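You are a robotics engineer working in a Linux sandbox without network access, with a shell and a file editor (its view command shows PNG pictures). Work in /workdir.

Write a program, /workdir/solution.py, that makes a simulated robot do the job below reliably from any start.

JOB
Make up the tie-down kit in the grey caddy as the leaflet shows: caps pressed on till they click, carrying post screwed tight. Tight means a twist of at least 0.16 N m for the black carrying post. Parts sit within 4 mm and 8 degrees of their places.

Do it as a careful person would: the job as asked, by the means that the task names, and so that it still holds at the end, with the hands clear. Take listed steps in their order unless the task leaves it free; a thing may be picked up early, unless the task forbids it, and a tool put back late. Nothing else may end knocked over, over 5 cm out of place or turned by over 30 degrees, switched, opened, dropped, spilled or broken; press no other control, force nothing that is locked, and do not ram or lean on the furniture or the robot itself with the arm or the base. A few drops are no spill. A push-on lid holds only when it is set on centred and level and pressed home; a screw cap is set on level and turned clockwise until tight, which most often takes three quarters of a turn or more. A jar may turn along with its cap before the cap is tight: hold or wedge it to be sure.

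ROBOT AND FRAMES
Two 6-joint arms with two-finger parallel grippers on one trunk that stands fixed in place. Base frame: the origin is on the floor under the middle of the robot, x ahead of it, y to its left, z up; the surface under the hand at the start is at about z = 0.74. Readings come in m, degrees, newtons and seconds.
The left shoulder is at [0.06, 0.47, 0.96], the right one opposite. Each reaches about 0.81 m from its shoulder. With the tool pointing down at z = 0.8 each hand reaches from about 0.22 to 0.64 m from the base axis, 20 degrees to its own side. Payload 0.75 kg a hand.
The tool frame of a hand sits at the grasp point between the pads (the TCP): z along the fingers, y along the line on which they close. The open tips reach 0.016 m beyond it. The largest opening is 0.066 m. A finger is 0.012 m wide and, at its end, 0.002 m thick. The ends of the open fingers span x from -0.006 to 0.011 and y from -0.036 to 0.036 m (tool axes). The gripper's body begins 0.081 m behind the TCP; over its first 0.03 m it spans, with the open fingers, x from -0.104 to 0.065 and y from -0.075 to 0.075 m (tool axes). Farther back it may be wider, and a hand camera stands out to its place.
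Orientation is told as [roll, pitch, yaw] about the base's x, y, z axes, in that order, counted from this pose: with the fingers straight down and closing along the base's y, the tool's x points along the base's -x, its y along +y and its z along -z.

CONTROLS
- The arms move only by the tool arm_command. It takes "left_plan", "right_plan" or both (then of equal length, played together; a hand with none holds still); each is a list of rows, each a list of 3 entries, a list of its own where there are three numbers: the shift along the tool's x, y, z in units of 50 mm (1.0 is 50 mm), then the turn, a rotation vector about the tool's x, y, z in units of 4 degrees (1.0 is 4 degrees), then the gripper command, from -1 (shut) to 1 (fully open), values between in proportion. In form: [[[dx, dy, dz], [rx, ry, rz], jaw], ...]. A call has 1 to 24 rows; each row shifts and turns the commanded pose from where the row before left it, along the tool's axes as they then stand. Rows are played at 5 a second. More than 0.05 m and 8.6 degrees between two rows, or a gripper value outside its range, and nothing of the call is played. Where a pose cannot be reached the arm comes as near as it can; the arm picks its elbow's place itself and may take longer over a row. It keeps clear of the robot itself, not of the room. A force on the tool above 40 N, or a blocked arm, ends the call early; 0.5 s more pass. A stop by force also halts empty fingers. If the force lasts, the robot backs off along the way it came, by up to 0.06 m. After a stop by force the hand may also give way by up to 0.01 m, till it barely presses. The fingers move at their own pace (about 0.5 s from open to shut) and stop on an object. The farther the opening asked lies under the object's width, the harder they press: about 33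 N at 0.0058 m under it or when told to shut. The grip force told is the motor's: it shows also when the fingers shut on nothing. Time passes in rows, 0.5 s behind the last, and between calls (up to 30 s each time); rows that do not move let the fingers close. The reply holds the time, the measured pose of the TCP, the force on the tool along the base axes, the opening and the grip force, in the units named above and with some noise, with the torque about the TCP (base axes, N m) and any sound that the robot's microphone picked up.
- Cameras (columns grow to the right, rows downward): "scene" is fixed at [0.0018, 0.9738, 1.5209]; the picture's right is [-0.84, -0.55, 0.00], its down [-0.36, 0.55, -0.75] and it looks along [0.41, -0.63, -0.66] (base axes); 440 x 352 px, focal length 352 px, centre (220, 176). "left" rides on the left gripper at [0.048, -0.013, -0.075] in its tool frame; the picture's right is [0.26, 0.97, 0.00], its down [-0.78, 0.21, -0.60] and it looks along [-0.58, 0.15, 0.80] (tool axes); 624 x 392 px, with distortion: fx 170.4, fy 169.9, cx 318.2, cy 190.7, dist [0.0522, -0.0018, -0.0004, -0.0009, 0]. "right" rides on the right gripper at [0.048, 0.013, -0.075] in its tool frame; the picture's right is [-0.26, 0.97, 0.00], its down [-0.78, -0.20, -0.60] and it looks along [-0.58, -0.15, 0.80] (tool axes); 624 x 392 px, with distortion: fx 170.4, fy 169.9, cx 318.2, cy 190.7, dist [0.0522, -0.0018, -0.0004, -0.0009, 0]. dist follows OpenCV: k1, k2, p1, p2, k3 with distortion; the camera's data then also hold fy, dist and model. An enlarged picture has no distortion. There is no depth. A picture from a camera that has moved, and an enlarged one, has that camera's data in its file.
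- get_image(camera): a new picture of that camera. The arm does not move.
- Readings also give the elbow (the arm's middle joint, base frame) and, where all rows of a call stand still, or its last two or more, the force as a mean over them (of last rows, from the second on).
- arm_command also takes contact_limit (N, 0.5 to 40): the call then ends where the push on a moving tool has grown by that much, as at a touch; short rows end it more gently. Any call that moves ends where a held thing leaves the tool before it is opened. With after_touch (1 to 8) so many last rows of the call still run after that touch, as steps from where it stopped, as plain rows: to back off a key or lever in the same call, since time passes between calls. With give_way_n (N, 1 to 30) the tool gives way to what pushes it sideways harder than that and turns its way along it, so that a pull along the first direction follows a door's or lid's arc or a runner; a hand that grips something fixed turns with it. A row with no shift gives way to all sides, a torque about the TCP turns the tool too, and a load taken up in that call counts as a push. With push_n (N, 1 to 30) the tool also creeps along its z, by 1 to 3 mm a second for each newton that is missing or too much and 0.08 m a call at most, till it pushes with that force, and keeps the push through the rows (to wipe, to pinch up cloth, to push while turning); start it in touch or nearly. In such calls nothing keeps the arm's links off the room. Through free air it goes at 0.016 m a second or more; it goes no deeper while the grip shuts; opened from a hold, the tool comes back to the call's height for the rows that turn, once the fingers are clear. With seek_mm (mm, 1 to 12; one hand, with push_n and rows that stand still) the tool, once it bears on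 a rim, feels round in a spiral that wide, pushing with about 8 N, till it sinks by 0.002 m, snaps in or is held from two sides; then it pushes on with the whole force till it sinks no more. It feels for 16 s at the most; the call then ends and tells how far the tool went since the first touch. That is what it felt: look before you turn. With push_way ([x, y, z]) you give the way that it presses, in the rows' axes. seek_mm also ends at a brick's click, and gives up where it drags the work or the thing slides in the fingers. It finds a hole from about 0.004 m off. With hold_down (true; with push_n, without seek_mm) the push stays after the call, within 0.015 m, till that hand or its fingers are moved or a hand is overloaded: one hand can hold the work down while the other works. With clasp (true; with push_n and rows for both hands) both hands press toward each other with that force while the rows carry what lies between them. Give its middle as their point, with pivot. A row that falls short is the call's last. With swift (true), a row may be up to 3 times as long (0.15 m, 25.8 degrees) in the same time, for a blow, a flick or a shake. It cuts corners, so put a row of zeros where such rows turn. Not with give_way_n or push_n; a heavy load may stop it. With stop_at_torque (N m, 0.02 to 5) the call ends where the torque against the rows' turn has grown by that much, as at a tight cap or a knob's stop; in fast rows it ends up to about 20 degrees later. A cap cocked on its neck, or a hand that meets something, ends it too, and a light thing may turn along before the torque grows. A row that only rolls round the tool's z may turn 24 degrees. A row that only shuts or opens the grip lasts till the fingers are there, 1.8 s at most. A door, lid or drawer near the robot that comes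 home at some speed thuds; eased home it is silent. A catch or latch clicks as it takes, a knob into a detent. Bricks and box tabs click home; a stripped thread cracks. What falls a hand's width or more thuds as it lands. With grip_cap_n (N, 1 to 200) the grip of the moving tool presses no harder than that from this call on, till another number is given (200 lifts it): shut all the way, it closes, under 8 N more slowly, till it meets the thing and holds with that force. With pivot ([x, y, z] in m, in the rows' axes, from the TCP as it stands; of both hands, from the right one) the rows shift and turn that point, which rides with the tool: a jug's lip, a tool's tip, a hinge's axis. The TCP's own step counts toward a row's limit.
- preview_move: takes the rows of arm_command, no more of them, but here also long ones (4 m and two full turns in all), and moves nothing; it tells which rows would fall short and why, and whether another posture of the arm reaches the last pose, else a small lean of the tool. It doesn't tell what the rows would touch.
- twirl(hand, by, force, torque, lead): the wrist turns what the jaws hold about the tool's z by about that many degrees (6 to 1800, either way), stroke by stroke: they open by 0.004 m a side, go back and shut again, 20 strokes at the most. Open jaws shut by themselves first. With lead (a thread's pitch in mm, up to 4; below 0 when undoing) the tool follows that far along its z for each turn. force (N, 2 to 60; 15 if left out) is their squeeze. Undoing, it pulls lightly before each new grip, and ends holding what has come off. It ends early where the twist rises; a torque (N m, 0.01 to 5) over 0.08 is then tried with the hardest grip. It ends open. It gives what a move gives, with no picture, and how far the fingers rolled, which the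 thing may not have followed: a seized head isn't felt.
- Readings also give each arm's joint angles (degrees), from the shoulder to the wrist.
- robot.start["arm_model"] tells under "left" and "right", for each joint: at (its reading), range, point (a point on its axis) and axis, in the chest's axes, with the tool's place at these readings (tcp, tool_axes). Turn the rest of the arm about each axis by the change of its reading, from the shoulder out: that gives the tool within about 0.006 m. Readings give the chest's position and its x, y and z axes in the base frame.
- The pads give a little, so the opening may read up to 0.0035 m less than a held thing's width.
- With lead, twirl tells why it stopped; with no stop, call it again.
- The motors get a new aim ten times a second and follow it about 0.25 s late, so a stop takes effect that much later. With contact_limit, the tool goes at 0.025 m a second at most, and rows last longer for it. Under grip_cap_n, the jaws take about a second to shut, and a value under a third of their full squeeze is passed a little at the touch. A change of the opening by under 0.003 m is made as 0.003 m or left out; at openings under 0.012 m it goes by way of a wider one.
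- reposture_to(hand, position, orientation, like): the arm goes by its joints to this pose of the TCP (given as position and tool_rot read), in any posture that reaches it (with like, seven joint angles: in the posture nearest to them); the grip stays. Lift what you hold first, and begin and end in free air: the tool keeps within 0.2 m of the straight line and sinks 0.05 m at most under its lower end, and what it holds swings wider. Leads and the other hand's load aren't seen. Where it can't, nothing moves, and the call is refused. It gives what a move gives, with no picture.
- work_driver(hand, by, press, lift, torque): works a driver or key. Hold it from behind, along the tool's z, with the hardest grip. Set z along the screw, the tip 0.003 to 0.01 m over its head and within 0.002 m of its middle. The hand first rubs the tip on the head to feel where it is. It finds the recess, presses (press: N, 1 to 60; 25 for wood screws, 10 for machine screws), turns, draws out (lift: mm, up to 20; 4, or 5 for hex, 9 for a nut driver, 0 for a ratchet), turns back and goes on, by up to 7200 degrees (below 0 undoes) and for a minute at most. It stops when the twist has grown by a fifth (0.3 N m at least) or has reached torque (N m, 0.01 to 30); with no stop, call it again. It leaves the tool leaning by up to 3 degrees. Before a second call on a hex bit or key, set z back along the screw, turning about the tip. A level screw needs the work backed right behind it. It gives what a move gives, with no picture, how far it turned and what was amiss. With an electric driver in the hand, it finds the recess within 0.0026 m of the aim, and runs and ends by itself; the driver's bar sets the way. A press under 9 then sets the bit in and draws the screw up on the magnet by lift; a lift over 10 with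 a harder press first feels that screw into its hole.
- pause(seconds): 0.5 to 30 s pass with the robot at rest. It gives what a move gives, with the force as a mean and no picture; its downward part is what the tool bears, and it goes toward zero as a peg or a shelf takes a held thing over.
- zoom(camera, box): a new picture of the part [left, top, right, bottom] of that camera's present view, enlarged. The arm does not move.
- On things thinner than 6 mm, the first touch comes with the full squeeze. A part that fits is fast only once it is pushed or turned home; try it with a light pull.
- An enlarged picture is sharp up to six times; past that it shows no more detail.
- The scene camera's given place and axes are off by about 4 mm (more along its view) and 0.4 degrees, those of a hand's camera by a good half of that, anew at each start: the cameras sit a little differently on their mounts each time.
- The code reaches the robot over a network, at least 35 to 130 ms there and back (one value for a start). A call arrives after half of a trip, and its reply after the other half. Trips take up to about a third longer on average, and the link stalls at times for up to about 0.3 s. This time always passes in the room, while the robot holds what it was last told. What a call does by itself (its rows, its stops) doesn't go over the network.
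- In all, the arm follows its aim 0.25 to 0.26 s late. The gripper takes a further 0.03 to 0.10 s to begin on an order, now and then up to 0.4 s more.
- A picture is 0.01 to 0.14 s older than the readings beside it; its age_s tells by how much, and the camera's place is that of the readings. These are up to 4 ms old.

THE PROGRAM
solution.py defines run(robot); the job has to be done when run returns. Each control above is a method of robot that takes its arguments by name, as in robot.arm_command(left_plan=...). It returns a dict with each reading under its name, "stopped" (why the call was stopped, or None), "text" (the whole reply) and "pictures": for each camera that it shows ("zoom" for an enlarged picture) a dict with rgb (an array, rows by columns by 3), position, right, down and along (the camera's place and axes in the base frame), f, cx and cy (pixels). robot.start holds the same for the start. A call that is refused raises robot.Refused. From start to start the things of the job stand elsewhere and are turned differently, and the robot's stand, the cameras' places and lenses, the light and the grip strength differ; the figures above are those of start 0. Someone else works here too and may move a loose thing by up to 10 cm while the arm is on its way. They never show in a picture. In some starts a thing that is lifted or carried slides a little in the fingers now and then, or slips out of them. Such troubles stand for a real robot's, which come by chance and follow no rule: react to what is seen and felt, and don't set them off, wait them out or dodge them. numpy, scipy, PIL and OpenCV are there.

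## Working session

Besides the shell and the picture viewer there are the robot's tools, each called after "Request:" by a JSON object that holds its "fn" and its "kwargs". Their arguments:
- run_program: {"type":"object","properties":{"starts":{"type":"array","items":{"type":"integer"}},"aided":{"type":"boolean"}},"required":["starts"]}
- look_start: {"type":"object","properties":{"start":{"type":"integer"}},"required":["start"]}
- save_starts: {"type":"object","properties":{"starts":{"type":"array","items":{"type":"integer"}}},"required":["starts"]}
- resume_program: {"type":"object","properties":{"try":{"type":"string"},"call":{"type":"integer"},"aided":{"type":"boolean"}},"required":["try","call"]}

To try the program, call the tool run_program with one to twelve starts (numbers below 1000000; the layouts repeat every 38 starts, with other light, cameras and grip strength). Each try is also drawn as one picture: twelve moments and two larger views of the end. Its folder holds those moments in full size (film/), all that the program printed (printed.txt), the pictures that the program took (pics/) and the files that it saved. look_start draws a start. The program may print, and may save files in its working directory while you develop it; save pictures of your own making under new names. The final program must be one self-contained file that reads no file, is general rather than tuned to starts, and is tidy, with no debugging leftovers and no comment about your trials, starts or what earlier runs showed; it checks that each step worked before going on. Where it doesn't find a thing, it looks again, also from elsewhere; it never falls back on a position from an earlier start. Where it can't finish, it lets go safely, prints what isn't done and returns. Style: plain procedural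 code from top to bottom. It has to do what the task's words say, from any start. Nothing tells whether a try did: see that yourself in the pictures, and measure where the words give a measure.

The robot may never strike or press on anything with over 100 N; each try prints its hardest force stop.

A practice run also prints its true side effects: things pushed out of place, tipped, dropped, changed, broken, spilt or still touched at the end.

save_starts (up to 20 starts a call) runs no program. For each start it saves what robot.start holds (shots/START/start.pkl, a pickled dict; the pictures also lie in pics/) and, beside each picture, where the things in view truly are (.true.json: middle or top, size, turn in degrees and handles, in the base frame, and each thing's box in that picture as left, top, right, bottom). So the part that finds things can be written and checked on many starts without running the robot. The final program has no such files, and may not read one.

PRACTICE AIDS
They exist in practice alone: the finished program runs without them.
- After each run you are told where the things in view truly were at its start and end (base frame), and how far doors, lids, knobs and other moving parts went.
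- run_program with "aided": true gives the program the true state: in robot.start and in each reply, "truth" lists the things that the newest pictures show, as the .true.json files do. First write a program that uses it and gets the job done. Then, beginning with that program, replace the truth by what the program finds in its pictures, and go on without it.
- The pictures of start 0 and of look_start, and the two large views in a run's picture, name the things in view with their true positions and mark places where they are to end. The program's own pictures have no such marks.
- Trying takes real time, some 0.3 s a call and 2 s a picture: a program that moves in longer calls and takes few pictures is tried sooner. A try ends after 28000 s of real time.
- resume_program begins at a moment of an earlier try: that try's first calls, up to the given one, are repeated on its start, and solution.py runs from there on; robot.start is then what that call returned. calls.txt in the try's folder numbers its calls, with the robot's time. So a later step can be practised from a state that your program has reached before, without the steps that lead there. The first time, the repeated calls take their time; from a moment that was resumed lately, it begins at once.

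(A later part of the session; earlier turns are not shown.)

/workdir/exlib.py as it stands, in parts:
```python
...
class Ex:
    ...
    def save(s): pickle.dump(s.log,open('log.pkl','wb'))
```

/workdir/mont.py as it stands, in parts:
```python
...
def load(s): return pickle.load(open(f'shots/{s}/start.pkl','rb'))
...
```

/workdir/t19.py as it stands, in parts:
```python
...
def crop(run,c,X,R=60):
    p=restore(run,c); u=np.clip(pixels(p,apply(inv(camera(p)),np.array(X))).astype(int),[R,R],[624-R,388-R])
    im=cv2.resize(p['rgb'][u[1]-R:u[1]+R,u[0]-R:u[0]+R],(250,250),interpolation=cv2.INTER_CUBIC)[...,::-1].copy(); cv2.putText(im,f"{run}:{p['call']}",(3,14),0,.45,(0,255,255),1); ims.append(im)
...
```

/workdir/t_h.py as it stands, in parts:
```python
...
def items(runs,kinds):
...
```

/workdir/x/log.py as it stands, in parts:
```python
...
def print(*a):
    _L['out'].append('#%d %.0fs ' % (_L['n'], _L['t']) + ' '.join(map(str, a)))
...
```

```bash
cd /workdir; python3 - <<'EOF'
import glob,json,numpy as np
from PIL import Image,ImageDraw
C={340:(438,113),341:(536,316),342:(459,259),343:(464,196),344:(522,222),345:(368,268),346:(417,147),347:(526,208),348:(351,85),349:(503,281)}
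S=Image.new('RGB',(480*4,400*3))
for i,(s,c) in enumerate(C.items()):
    d=f'runs/048_start{s}'
    im=Image.open(sorted(glob.glob(d+'/film/11_*'))[0]).convert('RGB'); k=im.size[0]/440
    js=sorted(glob.glob(d+'/pics/*_scene.json'))
    j=json.load(open(js[0])); 
    p=np.array([c[0]/1000,c[1]/1000,.77])-j['position']
    z=p@j['along']; u=j['cx']+j['f']*(p@j['right'])/z; v=j['cy']+j['f']*(p@j['down'])/z
    cr=im.crop([int(k*x) for x in (u-78,v-65,u+78,v+65)]).resize((480,400),Image.LANCZOS)
    ImageDraw.Draw(cr).text((4,4),str(s),fill=(255,255,0)); S.paste(cr,(i%4*480,i//4*400))
S.save('scenes48.png'); print(im.size)
EOF
```

```text
(640, 400)
```

View /workdir/scenes48.png

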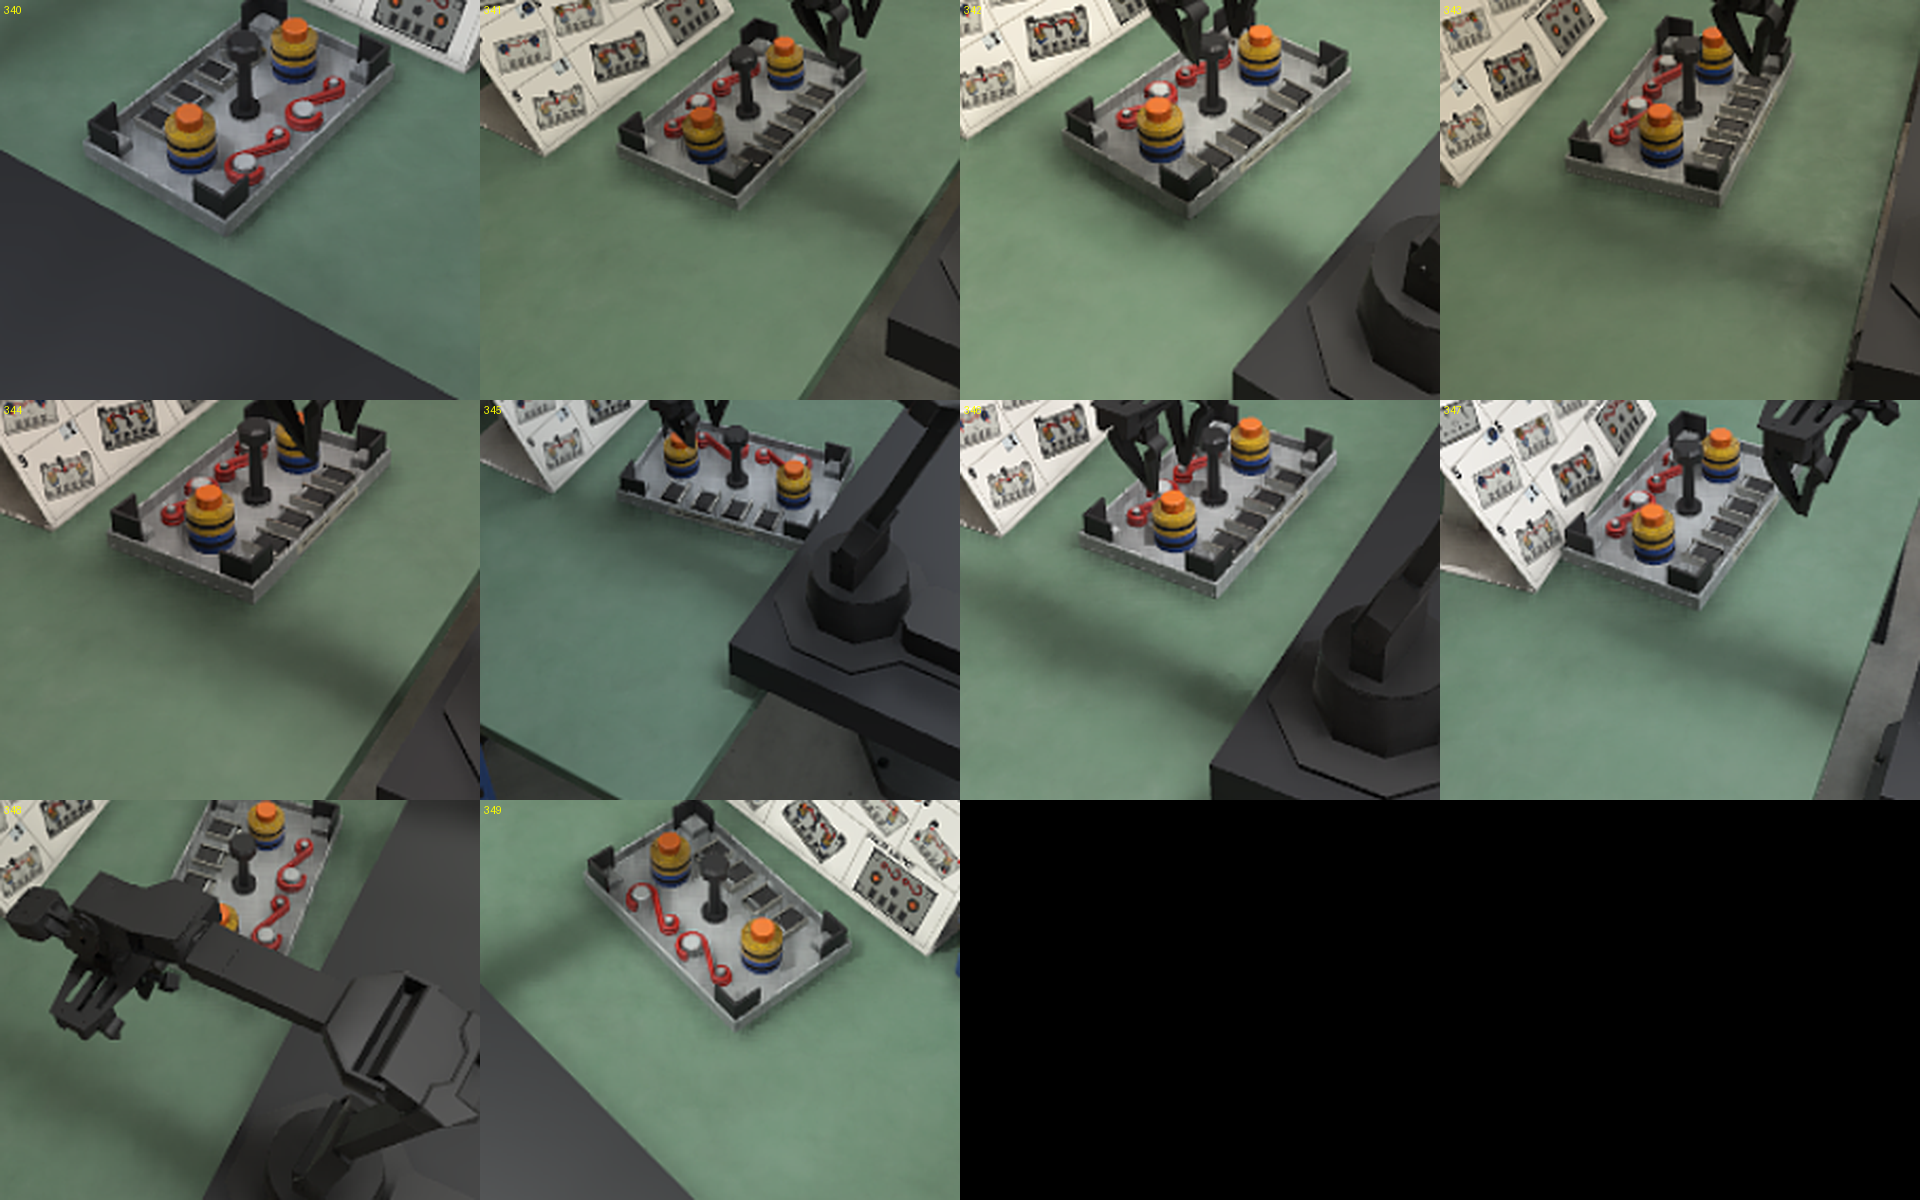

